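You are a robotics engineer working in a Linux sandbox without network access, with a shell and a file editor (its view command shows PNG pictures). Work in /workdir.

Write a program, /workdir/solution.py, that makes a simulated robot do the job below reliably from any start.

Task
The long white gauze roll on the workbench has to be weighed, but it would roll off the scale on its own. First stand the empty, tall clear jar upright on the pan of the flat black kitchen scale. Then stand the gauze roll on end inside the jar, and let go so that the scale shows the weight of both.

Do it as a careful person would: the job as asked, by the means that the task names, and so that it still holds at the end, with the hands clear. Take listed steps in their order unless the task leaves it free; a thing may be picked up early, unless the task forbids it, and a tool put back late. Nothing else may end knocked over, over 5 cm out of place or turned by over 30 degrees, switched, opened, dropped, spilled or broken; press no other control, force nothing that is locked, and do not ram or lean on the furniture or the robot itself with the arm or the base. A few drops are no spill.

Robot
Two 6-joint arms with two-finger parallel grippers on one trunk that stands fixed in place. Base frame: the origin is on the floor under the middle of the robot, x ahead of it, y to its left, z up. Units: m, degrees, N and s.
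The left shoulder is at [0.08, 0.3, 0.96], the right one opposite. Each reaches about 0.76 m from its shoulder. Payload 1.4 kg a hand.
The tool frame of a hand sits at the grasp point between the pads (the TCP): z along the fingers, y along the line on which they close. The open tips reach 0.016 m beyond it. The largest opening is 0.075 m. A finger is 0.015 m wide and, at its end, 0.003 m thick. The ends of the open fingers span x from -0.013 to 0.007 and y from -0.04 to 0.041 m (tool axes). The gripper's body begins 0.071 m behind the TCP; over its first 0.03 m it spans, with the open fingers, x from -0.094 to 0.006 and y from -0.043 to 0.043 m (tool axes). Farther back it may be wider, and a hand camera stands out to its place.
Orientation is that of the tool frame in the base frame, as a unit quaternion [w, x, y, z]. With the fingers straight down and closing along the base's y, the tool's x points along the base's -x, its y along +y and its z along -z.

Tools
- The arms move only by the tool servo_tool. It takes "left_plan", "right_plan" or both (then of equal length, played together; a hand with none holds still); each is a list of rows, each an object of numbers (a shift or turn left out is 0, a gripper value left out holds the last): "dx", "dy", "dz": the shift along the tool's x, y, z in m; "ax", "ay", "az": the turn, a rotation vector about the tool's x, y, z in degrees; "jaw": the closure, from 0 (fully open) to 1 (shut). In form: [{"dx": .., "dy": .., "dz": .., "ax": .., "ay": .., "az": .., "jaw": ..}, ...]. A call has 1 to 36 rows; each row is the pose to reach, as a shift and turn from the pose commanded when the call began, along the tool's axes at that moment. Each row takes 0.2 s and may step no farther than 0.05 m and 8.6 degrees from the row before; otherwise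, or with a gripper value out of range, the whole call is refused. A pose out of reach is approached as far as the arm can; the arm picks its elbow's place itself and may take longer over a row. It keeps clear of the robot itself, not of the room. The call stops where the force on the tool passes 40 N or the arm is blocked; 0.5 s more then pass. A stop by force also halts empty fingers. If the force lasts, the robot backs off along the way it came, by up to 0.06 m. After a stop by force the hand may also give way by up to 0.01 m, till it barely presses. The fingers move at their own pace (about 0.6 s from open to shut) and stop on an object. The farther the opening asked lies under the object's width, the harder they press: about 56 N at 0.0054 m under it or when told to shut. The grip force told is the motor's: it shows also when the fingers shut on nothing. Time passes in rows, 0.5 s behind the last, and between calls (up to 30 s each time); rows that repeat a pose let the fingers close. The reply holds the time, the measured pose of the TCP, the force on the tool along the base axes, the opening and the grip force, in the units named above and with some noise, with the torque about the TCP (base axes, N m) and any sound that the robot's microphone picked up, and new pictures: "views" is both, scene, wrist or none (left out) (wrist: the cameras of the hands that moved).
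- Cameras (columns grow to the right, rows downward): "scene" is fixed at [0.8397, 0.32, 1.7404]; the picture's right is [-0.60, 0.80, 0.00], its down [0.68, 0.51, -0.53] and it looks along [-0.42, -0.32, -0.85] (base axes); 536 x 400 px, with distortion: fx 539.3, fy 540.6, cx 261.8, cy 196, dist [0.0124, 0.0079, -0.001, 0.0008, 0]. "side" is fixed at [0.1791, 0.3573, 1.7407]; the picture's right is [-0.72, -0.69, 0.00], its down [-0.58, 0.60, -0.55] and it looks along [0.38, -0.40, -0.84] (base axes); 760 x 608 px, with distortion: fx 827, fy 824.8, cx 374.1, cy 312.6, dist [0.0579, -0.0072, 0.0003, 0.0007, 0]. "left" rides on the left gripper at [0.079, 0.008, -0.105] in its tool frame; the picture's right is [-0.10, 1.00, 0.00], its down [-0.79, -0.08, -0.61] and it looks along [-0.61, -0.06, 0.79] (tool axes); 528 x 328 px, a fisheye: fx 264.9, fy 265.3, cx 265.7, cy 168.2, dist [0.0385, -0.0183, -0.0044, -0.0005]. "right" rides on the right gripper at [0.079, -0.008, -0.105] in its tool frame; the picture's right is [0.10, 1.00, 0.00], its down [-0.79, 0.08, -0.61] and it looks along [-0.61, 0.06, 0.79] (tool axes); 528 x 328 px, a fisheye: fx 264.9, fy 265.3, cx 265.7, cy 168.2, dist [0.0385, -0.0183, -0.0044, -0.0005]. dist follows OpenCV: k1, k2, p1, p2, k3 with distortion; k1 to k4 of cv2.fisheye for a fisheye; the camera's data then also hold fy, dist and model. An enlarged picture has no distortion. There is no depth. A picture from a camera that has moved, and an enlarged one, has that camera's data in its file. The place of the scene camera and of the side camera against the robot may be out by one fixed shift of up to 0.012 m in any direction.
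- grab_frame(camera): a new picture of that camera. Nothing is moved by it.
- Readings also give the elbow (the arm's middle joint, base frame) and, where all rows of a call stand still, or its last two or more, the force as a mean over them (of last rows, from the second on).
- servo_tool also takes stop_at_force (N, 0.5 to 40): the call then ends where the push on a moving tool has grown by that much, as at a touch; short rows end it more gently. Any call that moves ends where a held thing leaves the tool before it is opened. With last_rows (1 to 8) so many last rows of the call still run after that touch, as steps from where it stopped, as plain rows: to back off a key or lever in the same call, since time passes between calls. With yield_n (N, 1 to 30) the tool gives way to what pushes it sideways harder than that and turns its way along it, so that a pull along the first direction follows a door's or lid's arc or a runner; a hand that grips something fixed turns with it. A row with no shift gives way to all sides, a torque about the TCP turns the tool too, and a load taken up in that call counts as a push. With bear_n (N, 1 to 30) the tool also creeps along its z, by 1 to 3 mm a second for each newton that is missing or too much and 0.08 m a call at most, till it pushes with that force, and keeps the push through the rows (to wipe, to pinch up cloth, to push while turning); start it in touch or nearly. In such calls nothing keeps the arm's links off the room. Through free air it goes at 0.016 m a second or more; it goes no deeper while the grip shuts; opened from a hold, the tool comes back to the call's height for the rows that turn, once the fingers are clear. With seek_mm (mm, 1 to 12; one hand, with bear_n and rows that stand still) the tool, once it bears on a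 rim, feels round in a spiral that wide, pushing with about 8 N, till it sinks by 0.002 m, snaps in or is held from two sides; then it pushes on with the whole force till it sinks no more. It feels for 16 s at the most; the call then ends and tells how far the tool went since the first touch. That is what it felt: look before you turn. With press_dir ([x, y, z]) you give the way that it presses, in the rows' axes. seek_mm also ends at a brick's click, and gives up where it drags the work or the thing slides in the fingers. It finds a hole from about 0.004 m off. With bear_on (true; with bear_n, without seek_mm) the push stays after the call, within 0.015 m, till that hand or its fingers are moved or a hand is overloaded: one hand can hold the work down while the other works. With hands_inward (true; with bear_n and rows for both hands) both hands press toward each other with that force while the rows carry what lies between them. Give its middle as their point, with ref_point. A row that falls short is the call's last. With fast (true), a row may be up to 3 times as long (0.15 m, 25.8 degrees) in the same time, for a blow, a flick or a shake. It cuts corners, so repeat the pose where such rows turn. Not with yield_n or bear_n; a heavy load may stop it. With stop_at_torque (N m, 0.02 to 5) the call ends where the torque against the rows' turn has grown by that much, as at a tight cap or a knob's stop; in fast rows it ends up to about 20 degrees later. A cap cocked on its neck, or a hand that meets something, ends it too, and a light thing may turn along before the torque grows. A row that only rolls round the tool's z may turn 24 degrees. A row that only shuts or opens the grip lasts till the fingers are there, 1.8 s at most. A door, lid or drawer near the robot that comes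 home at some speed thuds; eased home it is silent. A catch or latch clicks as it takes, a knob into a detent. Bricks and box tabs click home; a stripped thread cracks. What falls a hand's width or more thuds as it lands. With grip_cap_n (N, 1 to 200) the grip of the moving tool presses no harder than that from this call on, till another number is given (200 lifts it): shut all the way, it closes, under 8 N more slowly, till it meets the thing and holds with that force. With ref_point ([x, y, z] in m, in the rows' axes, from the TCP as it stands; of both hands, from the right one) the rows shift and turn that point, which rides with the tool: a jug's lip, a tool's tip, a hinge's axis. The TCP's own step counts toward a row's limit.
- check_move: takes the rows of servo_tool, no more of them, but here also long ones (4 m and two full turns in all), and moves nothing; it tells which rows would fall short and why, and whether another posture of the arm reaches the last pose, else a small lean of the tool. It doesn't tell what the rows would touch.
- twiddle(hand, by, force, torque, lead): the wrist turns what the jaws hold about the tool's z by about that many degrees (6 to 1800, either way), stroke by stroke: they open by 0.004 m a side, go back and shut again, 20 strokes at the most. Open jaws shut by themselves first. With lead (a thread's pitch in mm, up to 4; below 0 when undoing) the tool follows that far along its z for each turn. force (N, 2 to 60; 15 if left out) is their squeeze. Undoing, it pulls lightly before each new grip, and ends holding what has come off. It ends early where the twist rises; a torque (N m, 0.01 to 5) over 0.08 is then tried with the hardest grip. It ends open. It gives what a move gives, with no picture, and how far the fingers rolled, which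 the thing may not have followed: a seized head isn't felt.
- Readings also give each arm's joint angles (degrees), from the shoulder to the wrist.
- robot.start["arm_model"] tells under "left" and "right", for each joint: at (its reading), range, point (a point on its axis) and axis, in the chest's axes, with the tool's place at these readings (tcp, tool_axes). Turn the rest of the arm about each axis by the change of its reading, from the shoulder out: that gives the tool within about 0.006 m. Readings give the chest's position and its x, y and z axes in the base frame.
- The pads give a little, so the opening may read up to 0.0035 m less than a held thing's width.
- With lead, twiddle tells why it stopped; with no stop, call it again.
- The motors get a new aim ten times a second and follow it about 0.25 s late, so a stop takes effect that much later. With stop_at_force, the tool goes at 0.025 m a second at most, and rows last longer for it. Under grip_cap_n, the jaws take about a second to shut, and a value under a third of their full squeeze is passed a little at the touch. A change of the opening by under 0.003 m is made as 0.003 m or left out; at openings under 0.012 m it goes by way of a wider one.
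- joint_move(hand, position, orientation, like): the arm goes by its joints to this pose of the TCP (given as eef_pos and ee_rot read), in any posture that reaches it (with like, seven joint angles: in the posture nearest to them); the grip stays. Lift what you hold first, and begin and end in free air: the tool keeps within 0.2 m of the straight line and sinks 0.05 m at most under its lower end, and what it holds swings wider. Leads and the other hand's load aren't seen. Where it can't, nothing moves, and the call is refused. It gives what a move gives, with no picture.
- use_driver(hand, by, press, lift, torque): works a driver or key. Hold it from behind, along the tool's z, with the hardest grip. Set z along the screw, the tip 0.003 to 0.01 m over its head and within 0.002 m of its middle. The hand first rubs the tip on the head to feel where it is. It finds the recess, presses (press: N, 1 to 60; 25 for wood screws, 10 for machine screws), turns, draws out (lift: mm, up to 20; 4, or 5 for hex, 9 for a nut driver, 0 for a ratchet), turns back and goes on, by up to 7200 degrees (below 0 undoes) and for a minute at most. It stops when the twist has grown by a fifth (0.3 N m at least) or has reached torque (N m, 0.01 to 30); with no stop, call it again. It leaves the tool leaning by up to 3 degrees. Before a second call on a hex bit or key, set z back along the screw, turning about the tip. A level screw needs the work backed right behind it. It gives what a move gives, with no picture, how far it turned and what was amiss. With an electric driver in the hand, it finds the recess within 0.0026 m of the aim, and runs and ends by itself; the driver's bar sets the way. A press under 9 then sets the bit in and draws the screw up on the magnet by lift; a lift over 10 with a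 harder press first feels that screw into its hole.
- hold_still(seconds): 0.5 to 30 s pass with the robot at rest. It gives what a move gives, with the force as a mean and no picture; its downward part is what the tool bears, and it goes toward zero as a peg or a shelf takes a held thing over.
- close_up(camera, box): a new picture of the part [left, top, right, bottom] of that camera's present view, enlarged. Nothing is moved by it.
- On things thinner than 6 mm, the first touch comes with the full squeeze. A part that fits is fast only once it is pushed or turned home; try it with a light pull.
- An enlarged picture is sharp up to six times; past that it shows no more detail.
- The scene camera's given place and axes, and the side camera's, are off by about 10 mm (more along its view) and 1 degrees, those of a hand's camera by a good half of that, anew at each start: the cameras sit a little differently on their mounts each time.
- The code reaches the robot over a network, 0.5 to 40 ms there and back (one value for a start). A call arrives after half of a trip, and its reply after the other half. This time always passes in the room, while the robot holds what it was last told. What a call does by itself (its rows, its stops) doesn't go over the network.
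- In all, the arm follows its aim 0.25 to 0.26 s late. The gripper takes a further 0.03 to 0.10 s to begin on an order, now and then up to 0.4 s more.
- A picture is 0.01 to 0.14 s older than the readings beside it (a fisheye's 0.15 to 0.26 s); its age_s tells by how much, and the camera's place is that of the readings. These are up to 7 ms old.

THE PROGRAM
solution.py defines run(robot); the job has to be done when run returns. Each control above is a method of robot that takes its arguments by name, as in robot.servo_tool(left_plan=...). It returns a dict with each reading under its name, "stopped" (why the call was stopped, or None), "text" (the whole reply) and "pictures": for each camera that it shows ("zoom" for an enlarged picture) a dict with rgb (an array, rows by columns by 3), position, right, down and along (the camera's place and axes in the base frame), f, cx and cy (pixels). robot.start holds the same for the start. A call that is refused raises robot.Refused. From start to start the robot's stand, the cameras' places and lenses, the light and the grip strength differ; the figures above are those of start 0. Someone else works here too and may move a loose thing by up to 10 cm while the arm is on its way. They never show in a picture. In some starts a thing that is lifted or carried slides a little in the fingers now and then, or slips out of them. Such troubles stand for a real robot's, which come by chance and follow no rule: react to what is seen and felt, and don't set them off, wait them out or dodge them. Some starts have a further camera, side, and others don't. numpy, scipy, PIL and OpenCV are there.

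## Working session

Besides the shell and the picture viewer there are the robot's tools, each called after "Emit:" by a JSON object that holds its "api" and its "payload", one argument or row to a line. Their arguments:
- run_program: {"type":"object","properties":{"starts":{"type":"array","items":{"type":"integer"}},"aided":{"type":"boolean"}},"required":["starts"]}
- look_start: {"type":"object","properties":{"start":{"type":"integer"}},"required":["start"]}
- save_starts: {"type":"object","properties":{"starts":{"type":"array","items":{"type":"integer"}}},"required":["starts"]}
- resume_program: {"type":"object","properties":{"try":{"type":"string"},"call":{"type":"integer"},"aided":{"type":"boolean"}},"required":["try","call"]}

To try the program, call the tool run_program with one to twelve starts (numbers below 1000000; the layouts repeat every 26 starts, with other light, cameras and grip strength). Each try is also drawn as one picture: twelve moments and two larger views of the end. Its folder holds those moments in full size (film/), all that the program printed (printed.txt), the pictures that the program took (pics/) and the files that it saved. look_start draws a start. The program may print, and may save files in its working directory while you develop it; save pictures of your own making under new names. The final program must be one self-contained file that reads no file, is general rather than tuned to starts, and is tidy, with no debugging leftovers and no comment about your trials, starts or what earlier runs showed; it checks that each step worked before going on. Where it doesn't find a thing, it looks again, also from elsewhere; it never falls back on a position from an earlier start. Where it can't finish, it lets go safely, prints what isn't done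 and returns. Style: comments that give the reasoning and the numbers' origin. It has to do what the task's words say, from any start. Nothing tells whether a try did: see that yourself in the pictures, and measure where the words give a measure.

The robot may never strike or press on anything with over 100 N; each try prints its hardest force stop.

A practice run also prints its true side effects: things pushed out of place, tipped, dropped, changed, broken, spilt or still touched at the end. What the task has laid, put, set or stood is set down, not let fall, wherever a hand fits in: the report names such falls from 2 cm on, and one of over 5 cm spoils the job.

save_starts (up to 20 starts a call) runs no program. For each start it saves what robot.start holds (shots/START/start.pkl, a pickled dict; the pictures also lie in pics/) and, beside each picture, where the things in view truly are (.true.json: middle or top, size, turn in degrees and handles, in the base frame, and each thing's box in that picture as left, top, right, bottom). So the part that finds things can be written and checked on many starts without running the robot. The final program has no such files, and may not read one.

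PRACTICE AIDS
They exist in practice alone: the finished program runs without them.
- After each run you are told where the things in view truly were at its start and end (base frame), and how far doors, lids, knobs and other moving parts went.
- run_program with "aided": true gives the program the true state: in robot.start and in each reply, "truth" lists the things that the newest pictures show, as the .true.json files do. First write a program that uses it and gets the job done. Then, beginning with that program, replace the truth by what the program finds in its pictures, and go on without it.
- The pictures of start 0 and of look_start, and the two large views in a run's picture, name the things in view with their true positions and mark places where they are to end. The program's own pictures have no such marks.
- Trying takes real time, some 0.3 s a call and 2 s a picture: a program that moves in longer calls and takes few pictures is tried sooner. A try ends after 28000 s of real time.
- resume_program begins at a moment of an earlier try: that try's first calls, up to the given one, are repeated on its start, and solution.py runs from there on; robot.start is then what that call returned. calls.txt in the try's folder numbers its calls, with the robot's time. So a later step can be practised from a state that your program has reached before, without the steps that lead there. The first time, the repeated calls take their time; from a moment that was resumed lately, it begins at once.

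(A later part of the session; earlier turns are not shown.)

```bash
cd /workdir && ls && wc -l src/*.py && cat build.sh && cat src/p1_see.py
```

```text
__pycache__
aid1.py
an1.py
b_rel.py
b_roll.py
b_scale.py
b_scale2.py
brief.sh
build.sh
chkfing.py
common.py
fitfing.py
fitprof.py
fitprof2.py
fits.py
geo.py
geo0.py
jar.py
jartruth.pkl
kin.py
lib0.py
lib1.py
mod.py
o1.txt
o2.txt
pics
quiet.py
rect.py
rel0.npy
rel20.npy
rep.py
runs
shots
show.py
solution.py
src
src_009
start0
t_cal.py
t_jar.py
t_jar2.py
t_jar3.py
t_jar4.py
t_m.py
t_m2.py
t_r.py
t_reg.py
t_see.py
t_up.py
v
vis.py
   56 src/dev.py
  401 src/p1_see.py
  225 src/p2_arm.py
  416 src/p3_job.py
 1098 total
#!/bin/bash
# build.sh [PEEK] [NO_SIDE]
cd /workdir; cat src/p1_see.py src/p2_arm.py src/p3_job.py src/dev.py > solution.py; echo "PEEK, NO_SIDE = ${1:-1}, ${2:-1}" >> solution.py; python3 -m py_compile solution.py && wc -l solution.py
"""Weigh the gauze roll: stand the clear jar on the scale's pan, then stand the roll in the jar."""
from collections import namedtuple

import cv2
import numpy as np
from scipy.spatial.transform import Rotation, Slerp

UP = np.array([0.0, 0.0, 1.0])

BENCH = 0.82
JAR_HEIGHT, JAR_RADIUS, JAR_NECK, JAR_FOOT, JAR_FLOOR = 0.172, 0.052, 0.0435, 0.048, 0.004
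JAR_PROFILE = ((JAR_NECK, 0.0), (JAR_NECK, 0.0205), (JAR_RADIUS, 0.038), (JAR_RADIUS, 0.166), (JAR_FOOT, JAR_HEIGHT))
ROLL_LENGTH, ROLL_RADIUS = 0.235, 0.0128
SCALE_HALF, SCALE_CORNER, SCALE_TOP = (0.085, 0.11), 0.02, BENCH + 0.018
PAN_SHIFT, PAN_HALF = 0.019, 0.07
Tub = namedtuple("Tub", "radius top hue")
TUBS = {"pink tub": Tub(0.0485, BENCH + 0.105, (1.0, -0.5, -0.5)),
        "magenta tub": Tub(0.07, BENCH + 0.155, (0.5, -1.0, 0.5))}

Sighting = namedtuple("Sighting", "score place axis")


def unit(v):
    return v / np.linalg.norm(v, axis=-1, keepdims=True)


def heading(angle):
    return np.stack([np.cos(angle), np.sin(angle), np.zeros_like(angle)], -1)


def leaning(slopes):
    return unit(np.concatenate([slopes, np.ones_like(slopes[..., :1])], -1))


def turn_by(vector):
    return Rotation.from_rotvec(vector).as_matrix()


def turn_between(a, b):
    hinge = np.cross(a, b)
    return turn_by(hinge * np.arctan2(np.linalg.norm(hinge), a @ b) / (np.linalg.norm(hinge) + 1e-12))


def degrees_between(a, b):
    return np.degrees(np.arccos(np.clip(a @ b, -1, 1)))


def apart(a, b):
    return np.linalg.norm((a - b)[..., :2], axis=-1)


def at_height(place, z):
    return np.array([place[0], place[1], z])


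class View:
    DIRECTIONS = 24

    def __init__(self, picture):
        self.lens = picture
        self.height, self.width = picture["rgb"].shape[:2]
        self.eye = np.array(picture["position"], float)
        self.axes = Rotation.from_matrix([picture["right"], picture["down"], picture["along"]]).as_matrix()
        self.tones = np.log(cv2.GaussianBlur(picture["rgb"].astype(np.float32), (0, 0), 0.9) + 12)
        self.clear = np.pad(np.ones((self.height - 4, self.width - 4), np.uint8), 2)
        self.fine_edges, self.edge_maps = None, {}

    def correct(self, turn, offset, pivot):
        self.eye = pivot + offset + turn @ (self.eye - pivot)
        self.axes = self.axes @ turn.T

    def pixel(self, points):
        lens = self.lens
        x, y, z = np.moveaxis(((points - self.eye) @ self.axes.T).astype(np.float32), -1, 0)
        z = np.maximum(z, 1e-3)
        k = [float(c) for c in lens.get("dist", ())]
        if lens.get("model") == "fisheye":
            r = np.hypot(x, y) + 1e-9
            t = np.arctan2(r, z)
            s = t * t
            gain = t * (1 + s * (k[0] + s * (k[1] + s * (k[2] + s * k[3])))) / r
            x, y = x * gain, y * gain
        else:
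            x, y = x / z, y / z
            if k:
                s = np.minimum(x * x + y * y, 1.0)
                gain = 1 + s * (k[0] + s * (k[1] + s * k[4]))
                x, y = (x * gain + 2 * k[2] * x * y + k[3] * (s + 2 * x * x),
                        y * gain + 2 * k[3] * x * y + k[2] * (s + 2 * y * y))
        return x * lens["f"] + lens["cx"], y * lens.get("fy", lens["f"]) + lens["cy"]

    def hide(self, points):
        hull = cv2.convexHull(np.clip(np.column_stack(self.pixel(points)), -2e4, 2e4).astype(np.int32))
        cv2.drawContours(self.clear, [hull], 0, 0, cv2.FILLED)

    def shows(self, u, v):
        return self.clear[np.clip(v, 0, self.height - 1).astype(int), np.clip(u, 0, self.width - 1).astype(int)] > 0

    def pixels_for(self, length, place):
        return length * self.lens["f"] / np.linalg.norm(place - self.eye)

    def blur_for(self, length, place):
        return int(2 ** np.clip(np.round(np.log2(self.pixels_for(length, place))), 0, 4))

    def tone(self, points):
        u, v = self.pixel(points)
        seen = self.shows(u, v)
        return self.tones[((v + 0.5) * seen).astype(int), ((u + 0.5) * seen).astype(int)], seen

    def edge_map(self, blur):
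        if self.fine_edges is None:
            gx, gy = cv2.Scharr(self.tones, -1, 1, 0) / 32, cv2.Scharr(self.tones, -1, 0, 1) / 32
            xx, yy, xy = (cv2.GaussianBlur(a.sum(2), (0, 0), 0.6) for a in (gx * gx, gy * gy, gx * gy))
            grain = 6 * float(np.percentile(xx + yy, 30)) + 2e-5
            strength = np.hypot(xx - yy, 2 * xy) / (xx + yy + grain)
            twice = np.arctan2(2 * xy, xx - yy)
            self.fine_edges = [strength * np.exp(4 * (np.cos(twice - 2 * np.pi * k / self.DIRECTIONS) - 1))
                               for k in range(self.DIRECTIONS)]
        if blur not in self.edge_maps:
            shrink = max(1, blur // 2)
            layers = []
            for layer in self.fine_edges:
                small = cv2.resize(layer, None, fx=1 / shrink, fy=1 / shrink, interpolation=cv2.INTER_AREA)
                layers.append(cv2.GaussianBlur(small, (0, 0), blur / shrink)
                              - cv2.GaussianBlur(small, (0, 0), (2 * blur + 3) / shrink))
            self.edge_maps[blur] = np.pad(np.stack(layers), ((0, 0), (0, 2), (0, 2))), shrink
        return self.edge_maps[blur]

    def edge(self, points, tangents, blur):
        layers, shrink = self.edge_map(blur)
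        u, v = self.pixel(points)
        u2, v2 = self.pixel(points + 0.002 * tangents)
        seen = self.shows(u, v)
        k = np.rint((np.arctan2(v2 - v, u2 - u) / np.pi + 0.5) * self.DIRECTIONS).astype(int) % self.DIRECTIONS
        u, v = (np.maximum((c + 0.5) / shrink - 0.5, 0) * seen for c in (u, v))
        j, i = u.astype(int), v.astype(int)
        a, b = u - j, v - i
        rows, columns = layers.shape[1:]
        n, e = (k * rows + i) * columns + j, layers.ravel()
        return (e[n] * (1 - a) + e[n + 1] * a) * (1 - b) + (e[n + columns] * (1 - a) + e[n + columns + 1] * a) * b, seen


def share(values, seen):
    return (values * seen).sum(-1) / (0.5 * seen.sum(-1) + 0.5 * seen.shape[-1])


def mean_seen(values, seen):
    return (values * seen).sum(-1) / np.maximum(seen.sum(-1), 1)


def all_round(edges, seen, size):
    edges, seen = (a.reshape(len(a), -1, size) for a in (edges, seen))
    return share(np.sqrt(np.maximum(mean_seen(edges, seen), 0) + 0.005), seen.mean(-1)) ** 2


def ramp(values, low, high):
    return np.clip((values - low) / (high - low), 0, 1)


def grid(*spans):
    ticks = [np.arange(span[0], span[1] + 1e-9, span[2]) if np.ndim(span) else [span] for span in spans]
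    return np.stack(np.meshgrid(*ticks, indexing="ij"), -1).reshape(-1, len(spans))


def square(middle, reach, step):
    return [(c - reach, c + reach, step) for c in middle[:2]]


def scatter(widths, count):
    return np.random.default_rng(0).standard_normal((count, len(widths))) * widths


def climb(score, start, widths, rounds=5, tries=128):
    rng = np.random.default_rng(0)
    mean = best = start
    spread = np.diag(np.square(widths))
    for _ in range(rounds):
        guesses = mean + rng.standard_normal((tries, len(mean))) @ np.linalg.cholesky(spread).T
        guesses[0] = best
        scores = score(guesses)
        elite = guesses[np.argsort(-scores)[:tries // 8]]
        best, mean = elite[0], elite.mean(0)
        spread = 0.7 * np.cov(elite.T, bias=True) + 0.3 * spread
    return scores.max(), best


def search(score, guesses, widths, blurs, count=5):
    scores = np.concatenate([score(guesses[i:i + 3000], blurs[0]) for i in range(0, len(guesses), 3000)])
    widths, fits = np.array(widths), []
    for _ in range(count):
        x = guesses[scores.argmax()]
        scores[(np.abs(guesses - x) <= 3 * widths).all(1)] = -np.inf
        for stage, blur in enumerate(blurs):
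            value, x = climb(lambda xs: score(xs, blur), x, widths / 2 ** stage)
        fits.append((value, x))
    value, x = max(fits, key=lambda fit: fit[0])
    return climb(lambda xs: score(xs, blurs[-1]), x, widths / 2 ** len(blurs), rounds=8)


def jar_outline(top, axis, eye):
    above = ((eye - top) * axis).sum(-1, keepdims=True)
    level = eye - top - above * axis
    away = np.linalg.norm(level, axis=-1, keepdims=True)
    frame = np.stack([level / away, np.cross(axis, level / away), axis], 1)
    wall = [(r0 + (r1 - r0) * t, -d0 - (d1 - d0) * t, (r0 - r1) / (d1 - d0))
            for (r0, d0), (r1, d1), count in zip(JAR_PROFILE, JAR_PROFILE[1:], (6, 6, 12))
            for t in (np.arange(count) + 0.5) / count]
    radius, height, slope = np.array(wall).T
    grazing = (radius + slope * (above - height)) / away
    flank = np.arccos(np.clip(grazing, -1, 1))
    one = np.ones_like(away)
    rings = np.r_[np.linspace(0, 2 * np.pi, 48, endpoint=False), np.linspace(-1.2, 1.2, 12)] * one
    angle = np.hstack([rings, flank, -flank])
    r = np.r_[[JAR_NECK] * 48, [JAR_FOOT] * 12, radius, radius]
    h = np.r_[[0] * 48, [-JAR_HEIGHT] * 12, height, height]
    k = np.r_[[0] * 60, slope, slope]
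    ring = np.arange(len(r)) < 60
    c, s = np.cos(angle), np.sin(angle)
    points = np.stack([r * c, r * s, h * one], -1)
    tangents = np.stack([np.where(ring, -s, k * c), np.where(ring, c, k * s), ~ring * one], -1)
    drawn = np.hstack([np.isfinite(rings), np.abs(grazing) < 1, np.abs(grazing) < 1])
    body = grid(0.0, (-0.04, 0.04, 0.02), (-0.16, -0.04, 0.03))
    return top[:, None] + points @ frame, tangents @ frame, drawn, top[:, None] + body @ frame


def jar_score(view, top, axis, blur):
    points, tangents, drawn, body = jar_outline(top, axis, view.eye)
    edges, seen = view.edge(points, tangents, blur)
    outline = all_round(edges, seen & drawn, 12)
    tone, seen = view.tone(body)
    red, green, blue = np.moveaxis(tone, -1, 0)
    count = np.maximum(seen.sum(1), 1)
    level = np.clip((green * seen).sum(1) / count, 4.25, 4.85)[:, None]
    muted = (ramp(np.abs(green - level), 0.6, 0.3) * ramp(np.abs(red - green - 0.25), 0.55, 0.28)
             * ramp(np.abs(blue - green + 0.05), 0.44, 0.22))
    return outline * (muted * seen).sum(1) / count


def find_jar(views, around, reach, tubs, lean=0.0, favour=0.0):
    def fits(poses, blur):
        return [jar_score(view, poses[:, :3], leaning(poses[:, 3:]), view.blur_for(blur, around)) for view in views]

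    def score(poses, blur):
        value = sum(fits(poses, blur)) * (1 + favour * ramp(apart(poses[:, :3], around), 0.05, 0.02))
        for name, place in tubs.items():
            value *= ramp(apart(poses[:, :3], place) - TUBS[name].radius - JAR_RADIUS, -0.05, -0.025)
        return value

    guesses = grid(*square(around, reach, 0.005), (BENCH + JAR_HEIGHT, SCALE_TOP + JAR_HEIGHT, SCALE_TOP - BENCH),
                   (-lean, lean, 0.12), (-lean, lean, 0.12))
    blurs = (0.003, 0.0015, 0.0007) if len(views) == 1 else (0.003, 0.0015)
    _, x = search(score, guesses, [0.004, 0.004, 0.004, 0.03, 0.03], blurs, count=8)
    note("   jar views", [f[0] for f in fits(x[None], blurs[-1])])
    return Sighting(np.max(fits(x[None], blurs[-1])), x[:3], leaning(x[3:]))


def scale_face():
    (a, b), r = SCALE_HALF, SCALE_CORNER
    spots = np.linspace(-1, 1, 8)
    lines = [(side * a, t * (b - r), 0, 1) for side in (1, -1) for t in spots]
    lines += [(t * (a - r), side * b, 1, 0) for side in (1, -1) for t in spots]
    lines += [(side * (a - r + r * np.cos(t)), end * (b - r + r * np.sin(t)), side * np.sin(t), -end * np.cos(t))
              for side in (1, -1) for end in (1, -1) for t in (0.55, 1.0)]
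    lines += [(x, -0.0865 + side * 0.012, 1, 0) for side in (1, -1) for x in (-0.02, 0.0, 0.02)]
    lines += [(side * 0.0305, -0.0865, 0, 1) for side in (1, -1)]
    return np.hsplit(np.array(lines), 2)


SCALE_EDGES, SCALE_TANGENTS = scale_face()
SCALE_DARK = np.array([(x, y) for x in (-0.065, -0.025, 0.025, 0.065) for y in (-0.055, 0.01, 0.07)])
SCALE_LIGHT = np.array([(-0.025, -0.0865), (0.025, -0.0865), (-0.018, -0.081), (0.018, -0.092),
                        (-0.01, 0.091), (0.01, 0.091)])


def scale_frame(axis):
    return np.stack([np.cross(axis, UP), axis], -2)


def scale_score(view, middle, axis, blur):
    frame, middle = scale_frame(axis), middle[:, None]
    outline = all_round(*view.edge(middle + SCALE_EDGES @ frame, SCALE_TANGENTS @ frame, blur), 8)
    dark, dark_seen = view.tone(middle + SCALE_DARK @ frame)
    light, light_seen = view.tone(middle + SCALE_LIGHT @ frame)
    level = np.median(dark[..., 1], axis=1)[:, None]
    grey = mean_seen(ramp(np.ptp(dark, axis=-1), 0.4, 0.2), dark_seen)
    marks = share(ramp(light[..., 1] - level, 0, 0.6), light_seen)
    return outline * (0.75 + 0.5 * marks) * ramp(grey, 0.0, 0.8)


def find_scale(view, around, reach, give=1e-5):
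    guesses = grid(*square(around, reach, 0.012), SCALE_TOP, (0, 6.2, 0.105))
    blurs = [view.blur_for(length, around) for length in (0.007, 0.003, 0.0015)]
    value, x = search(lambda xs, blur: scale_score(view, xs[:, :3], heading(xs[:, 3]), blur),
                      guesses, [0.008, 0.008, give, 0.06], blurs, count=8)
    return Sighting(value, x[:3], heading(x[3]))


RING = heading(np.linspace(0, 2 * np.pi, 32, endpoint=False))


def find_tub(view, around, reach, tub):
    def score(tops, blur):
        edges = share(*view.edge(tops[:, None] + tub.radius * RING, np.cross(UP, RING), blur))
        tone, seen = view.tone(tops[:, None] + (tub.radius - 0.004) * RING)
        return edges * (ramp(tone @ tub.hue, 0.2, 0.5) * seen).sum(1) / np.maximum(seen.sum(1), 8)

    blurs = [view.blur_for(length, around) for length in (0.004, 0.0015)]
    value, x = search(score, grid(*square(around, reach, 0.005), tub.top), [0.004, 0.004, 1e-5], blurs, count=3)
    return Sighting(value, x, UP)


def roll_score(view, middle, axis, blur, lying):
    middle, axis = middle[:, None], axis[:, None]
    across = unit(np.cross(axis, view.eye - middle))
    front = np.cross(across, axis)
    line = middle + np.linspace(-0.48, 0.48, 20)[:, None] * ROLL_LENGTH * axis
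    one = np.ones((20, 1))
    points, tangents = [line + ROLL_RADIUS * across, line - ROLL_RADIUS * across], [axis * one] * 2
    normals = [across * one, -across * one]
    arc = np.linspace(-0.8, 0.8, 5)[:, None]
    for outward in (axis, -axis):
        end = middle + ROLL_LENGTH / 2 * outward
        bulge = -front * np.sign(((view.eye - end) * outward).sum(-1, keepdims=True))
        points.append(end + ROLL_RADIUS * (np.sin(arc) * across + np.cos(arc) * bulge))
        tangents.append(np.cos(arc) * across - np.sin(arc) * bulge)
        normals.append(1.5 * outward * np.ones_like(arc))
    points, tangents, normals = (np.concatenate(part, 1) for part in (points, tangents, normals))
    edges, seen = view.edge(points, tangents, blur)
    if lying:
        depth = max(0.004, 1.5 * blur / view.pixels_for(1.0, middle[0, 0]))
        inside, outside = view.tone(points - depth * normals)[0], view.tone(points + depth * normals)[0]
        edges *= 0.4 + 0.6 * np.maximum(ramp(inside[..., 2] - outside[..., 2], 0, 0.25),
                                        ramp(np.ptp(outside, axis=-1) - np.ptp(inside, axis=-1), 0.1, 0.3))
    edges, seen = (a.reshape(len(a), 10, 5) for a in (edges, seen))
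    parts, seen = np.maximum(mean_seen(edges, seen), 0) + 0.005, seen.mean(-1)
    outline = share(np.hstack([np.sqrt(parts[:, :4] * parts[:, 4:8]), parts[:, 8:]]),
                    np.hstack([np.minimum(seen[:, :4], seen[:, 4:8]), seen[:, 8:]]))
    tone, seen = view.tone(line)
    return outline * mean_seen(ramp(np.ptp(tone, axis=-1), 0.55, 0.3) * ramp(tone[..., 2], 3.6, 4.1), seen) ** 2


def find_lying_roll(view, around, reach, give=1e-5):
    def axis(poses):
        return unit(heading(poses[..., 3]) + poses[..., 4:] * UP)

    def score(poses, blur):
        unlikely = ((poses[:, 2] - BENCH - ROLL_RADIUS) / 0.03) ** 2 + (poses[:, 4] / 0.15) ** 2
        return roll_score(view, poses[:, :3], axis(poses), view.blur_for(blur, around), lying=True) - 0.02 * unlikely

    guesses = grid(*square(around, reach, 0.01), BENCH + ROLL_RADIUS, (0, 3.13, 0.07), 0.0)
    value, x = search(score, guesses, [0.008, 0.008, give, 0.04, 5 * give], (0.004, 0.002, 0.001), count=6)
    return Sighting(value, x[:3], axis(x))


def refit_roll(views, pivot, behind, axis, sideways, widths, lying):
    sideways = unit(sideways - (sideways @ axis) * axis)
    frame = np.array([sideways, np.cross(axis, sideways), axis])

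    def pose(changes):
        direction = leaning(changes[..., 3:]) @ frame
        return pivot + changes[..., :3] @ frame + (ROLL_LENGTH / 2 - behind) * direction, direction

    def fits(changes, blur=0.0012):
        return [roll_score(view, *pose(changes), view.blur_for(blur, pivot), lying) for view in views]

    def score(changes, blur):
        return sum(fits(changes, blur)) - 0.003 * ((changes / widths) ** 2).sum(1)

    steps, blurs = np.minimum(np.array(widths) / 3, 0.03), (0.004, 0.002, 0.0012)
    value, x = search(score, scatter(widths, 20000), steps, blurs)
    if len(views) > 1:
        sight = frame @ unit(pivot + x[:3] @ frame - views[np.argmax(fits(x[None]))].eye)
        deeper, along, swung = scatter([0.02, 0.015, 0.3], 8000).T[..., None]
        direction = leaning(x[3:]) + swung * unit(sight - (sight @ leaning(x[3:])) * leaning(x[3:]))
        guesses = np.hstack([x[:3] + deeper * sight + along * leaning(x[3:]), direction[:, :2] / direction[:, 2:]])
        value, x = max((value, x), search(score, guesses, steps / 2, blurs[1:]), key=lambda fit: fit[0])
    note("   roll views", [f[0] for f in fits(x[None])])
    return Sighting(np.max(fits(x[None])), *pose(x))


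def finger_outline(opening):
    outer = [(0.006, y, z) for y, z in ((0.0023, 0.015), (0.0045, 0.0), (0.0073, -0.015), (0.0137, -0.03),
                                        (0.018, -0.04), (0.0219, -0.05))]
    inner = [(-0.0075, 0, 0.014), (-0.0237, 0, -0.008), (-0.0347, 0, -0.028)]
    tip = [(0.006, 0, 0.015), (0.006, 0.003, 0.015)]
    points, tangents = [], []
    for side in (1, -1):
        for line, count in ((outer, 5), (inner, 10), (tip, 2)):
            corners = (np.array(line) + [0, opening / 2, 0]) * [1, side, 1]
            for a, b in zip(corners, corners[1:]):
                points += [a + (b - a) * t for t in (np.arange(count) + 0.5) / count]
                tangents += [unit(b - a)] * count
    return np.array(points), np.array(tangents)


def gripper_hulls(opening):
    fingers = [(x, y, z) for z, back, out in ((0.017, -0.009, 0.004), (-0.01, -0.027, 0.008), (-0.03, -0.038, 0.016),
                                              (-0.065, -0.055, 0.03))
               for x, y in ((0.008, -0.001), (0.008, out), (back, -0.001))]
    body = grid((-0.08, 0.008, 0.088), (-0.07, 0.07, 0.035), -0.061)
    return [(np.array(fingers) + [0, opening / 2, 0]) * [1, side, 1] for side in (1, -1)] + [body]
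```

```bash
cd /workdir && cat src/p2_arm.py
```

```text
class Setback(Exception):
    pass


class Camera:
    def __init__(self, robot, name):
        self.robot, self.name = robot, name
        self.turn, self.offset = np.eye(3), np.zeros(3)
        self.latest, self.placed = None, False

    def pivot(self):
        return np.array(self.robot.start["pictures"][self.name]["position"], float)

    def view(self, picture):
        view = View(picture)
        view.correct(self.turn, self.offset, self.pivot())
        return view

    def look(self):
        self.latest = self.view(self.robot.grab_frame(camera=self.name)["pictures"][self.name])
        return self.latest

    def close_up(self, place, half):
        whole = self.latest
        u, v = whole.pixel(place)
        if not whole.shows(u, v):
            return self.look()
        size = whole.pixels_for(half, place)
        box = [max(0, u - size), max(0, v - size), min(whole.width, u + size), min(whole.height, v + size)]
        return self.view(self.robot.close_up(camera=self.name, box=[int(b) for b in box])["pictures"]["zoom"])

    def register(self, points, tangents):
        view, pivot = self.latest, self.pivot() + self.offset
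        widths = np.array([0.04, 0.04, 0.04, 0.02, 0.02, 0.01])

        def score(changes, blur):
            turns = turn_by(changes[:, :3])
            moved = (points - pivot - changes[:, None, 3:]) @ turns + pivot
            return share(*view.edge(moved, tangents @ turns, blur)) - 0.002 * ((changes / widths) ** 2).sum(1)

        value, x = search(score, scatter(widths, 12000), 0.35 * widths, (8, 4, 2, 1), count=4)
        note("register", self.name, value, np.degrees(x[:3]), x[3:] * 1000)
        if value > SURE["landmarks"]:
            view.correct(turn_by(x[:3]), x[3:], pivot)
            self.turn, self.offset = turn_by(x[:3]) @ self.turn, self.offset + x[3:]
            self.placed = True


def hand_axes(bearing, tilt):
    along = np.sin(np.radians(tilt)) * heading(bearing) - np.cos(np.radians(tilt)) * UP
    closing = heading(bearing + np.pi / 2)
    return np.column_stack([np.cross(closing, along), closing, along])


class Arm(Camera):
    JOINTS = [0, 1, 3, 4, 5, 6]

    def __init__(self, robot, side):
        super().__init__(robot, side)
        model, chest = robot.start["arm_model"][side], np.array(robot.start["chest position"])
        self.home, self.limits, self.points, self.hinges = (
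            np.array(model[key], float)[self.JOINTS] for key in ("at", "range", "point", "axis"))
        self.points, self.hinges = self.points + chest, unit(self.hinges)
        self.home_pose = np.array(model["tcp"]) + chest, np.array(model["tool_axes"]).T
        self.reading = robot.start
        self.held, self.least_opening = None, 0.0
        self.mount, self.finger_views = np.zeros(3), []
        self.find_mount(robot.start["pictures"][side])

    def read_pose(self):
        w, x, y, z = self.reading[self.name + "_ee_rot"]
        return np.array(self.reading[self.name + "_eef_pos"], float), Rotation.from_quat([x, y, z, w]).as_matrix()

    def pose(self):
        place, axes = self.read_pose()
        return place + self.offset, self.turn @ axes

    def pivot(self):
        return self.read_pose()[0]

    def opening(self):
        return self.reading[self.name + "_opening"]

    def joints(self):
        return np.array(self.reading[self.name + "_joint angles"], float)[self.JOINTS]

    def view(self, picture):
        view = super().view(picture)
        place, axes = self.pose()
        view.eye += axes @ self.mount
        for hull in gripper_hulls(self.opening()):
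            view.hide(place + hull @ axes.T)
        return view

    def find_mount(self, picture):
        view, (place, axes) = View(picture), self.read_pose()
        view.correct(axes.T, -place, place)
        self.finger_views.append(view)
        points, tangents = finger_outline(self.opening())
        widths = np.array([0.005, 0.005, 0.011, 0.012])

        def score(changes, blur):
            moved = points - (changes[:, :3] @ view.axes)[:, None] + changes[:, None, 3:] * np.cross(view.axes[2], points)
            fit = np.mean([all_round(*each.edge(moved, tangents, blur), len(points) // 2) for each in self.finger_views], 0)
            return fit - 0.002 * ((changes / widths) ** 2).sum(1)

        value, x = search(score, scatter(widths, 12000), widths / 3, (4, 2, 1))
        note("mount", self.name, value, x * 1000)
        if value > SURE["fingers"]:
            self.mount = x[:3] @ view.axes

    def forward(self, angles):
        turn, shift, points, hinges = np.eye(3), np.zeros(3), [], []
        steps = turn_by(self.hinges * np.radians(angles - self.home)[:, None])
        for point, hinge, step in zip(self.points, self.hinges, steps):
            points.append(turn @ point + shift)
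            hinges.append(turn @ hinge)
            shift, turn = shift + turn @ (point - step @ point), turn @ step
        return turn @ self.home_pose[0] + shift + self.offset, self.turn @ turn @ self.home_pose[1], np.array(points), np.array(hinges)

    def solve(self, place, axes):
        angles = self.home.copy()
        for _ in range(40):
            here, turned, points, hinges = self.forward(angles)
            error = np.r_[place - here, 0.2 * self.turn.T @ Rotation.from_matrix(axes @ turned.T).as_rotvec()]
            if np.linalg.norm(error) < 3e-4:
                return angles
            jacobian = np.vstack([np.cross(hinges, here - self.offset - points).T, 0.2 * hinges.T])
            step = np.degrees(np.linalg.solve(jacobian.T @ jacobian + 1e-4 * np.eye(6), jacobian.T @ error))
            angles += step * min(1, 20 / np.abs(step).max())
        return None

    def slack(self, *poses):
        least = np.inf
        for pose in poses:
            angles = self.solve(*pose)
            if angles is None:
                return -np.inf
            least = min(least, (angles - self.limits[:, 0]).min(), (self.limits[:, 1] - angles).min())
        return least

    def bearing(self, place):
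        x, y, _ = place - self.offset - self.points[0]
        return np.arctan2(y, x)

    def send(self, rows, **options):
        self.reading = self.robot.servo_tool(**{self.name + "_plan": rows}, **options)
        if self.held and self.opening() < self.least_opening:
            thing, self.held = self.held, None
            raise Setback(f"the {thing} slipped out of the fingers")
        if self.reading["stopped"] and "stop_at_force" not in options:
            raise Setback(f"the {self.name} arm was stopped: {self.reading['stopped']}")
        return self.reading["stopped"]

    def follow(self, poses, step=0.04, jaw=None, **options):
        here, axes = self.pose()
        places = np.array([here] + [pose[0] for pose in poses])
        turns = Rotation.from_matrix([axes] + [pose[1] for pose in poses])
        lengths = np.maximum(np.linalg.norm(np.diff(places, axis=0), axis=1) / step,
                             (turns[:-1].inv() * turns[1:]).magnitude() / np.radians(7))
        marks = np.r_[0, np.cumsum(lengths + 1e-6)]
        ticks = np.linspace(0, marks[-1], int(np.ceil(marks[-1])) + 1)[1:]
        places = np.column_stack([np.interp(ticks, marks, column) for column in places.T])
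        turns = Slerp(marks, turns)(ticks).as_matrix()
        numbers = np.hstack([(places - here) @ axes, Rotation.from_matrix(axes.T @ turns).as_rotvec(degrees=True)])
        grip = {} if jaw is None else {"jaw": jaw}
        rows = [dict(zip(("dx", "dy", "dz", "ax", "ay", "az"), row), **grip) for row in numbers.tolist()]
        stopped = self.send(rows[:36], **options)
        if len(rows) > 36 and not stopped:
            return self.follow(list(zip(places, turns))[36:], step, jaw, **options)
        return stopped

    def miss(self, pose):
        here, axes = self.pose()
        return max(np.linalg.norm(pose[0] - here), 0.1 * Rotation.from_matrix(axes.T @ pose[1]).magnitude())

    def settle(self, pose, within=0.002):
        for _ in range(4):
            if self.miss(pose) > within:
                self.follow([pose], step=0.015)
        note("settle", self.name, (self.pose()[0] - pose[0]) * 1000, self.miss(pose) * 1000)
        if self.miss(pose) > within + 0.01:
            raise Setback(f"the {self.name} hand did not get where it was sent")

    def swing(self, pose, jaw=None):
        start, goal = self.joints(), pose and self.solve(*pose)
        if goal is None:
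            raise Setback(f"the {self.name} hand cannot reach")
        self.follow([self.forward(angles)[:2] for angles in np.linspace(start, goal, 9)[1:]], jaw=jaw)

    def shift(self, by, **options):
        place, axes = self.pose()
        return self.follow([(place + by, axes)], **options)

    def touch_down(self, height):
        for _ in range(8):
            before = self.pose()[0][2]
            stopped = self.shift(-(max(before - height, 0) + 0.015) * UP, step=0.004, stop_at_force=6)
            after = self.pose()[0][2]
            note("lower", (before - height) * 1000, (after - height) * 1000, bool(stopped), self.reading[self.name + "_contact_force"])
            if stopped and before - after < 0.003 and after < height + 0.01:
                return

    def grip(self, jaw):
        self.held = None
        self.send([{"jaw": jaw}] * 5)
        return self.opening()

    def in_the_way(self, pose, eye, target):
        tcp, _, points, _ = self.forward(self.solve(*pose))
        chain = np.vstack([points[2:] + self.offset, tcp])
        body = np.linspace(chain[:-1], chain[1:], 6).reshape(-1, 3)
        return ramp(np.linalg.norm(np.cross(body - target, unit(eye - target)), axis=1).min(), 0.16, 0.06)

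    def vantage(self, target, away, height, tilt, aside=0.0, glance=0.0):
        bearing = self.bearing(target) + aside
        for more in range(0, 40, 5):
            for back in (0.0, 0.03, 0.06, 0.1):
                place = target - (away + back) * heading(bearing) + 0.12 * glance * heading(bearing + np.pi / 2)
                pose = at_height(place, height), hand_axes(bearing + glance, tilt + more)
                if self.slack(pose) > 5:
                    return pose
        return None
```

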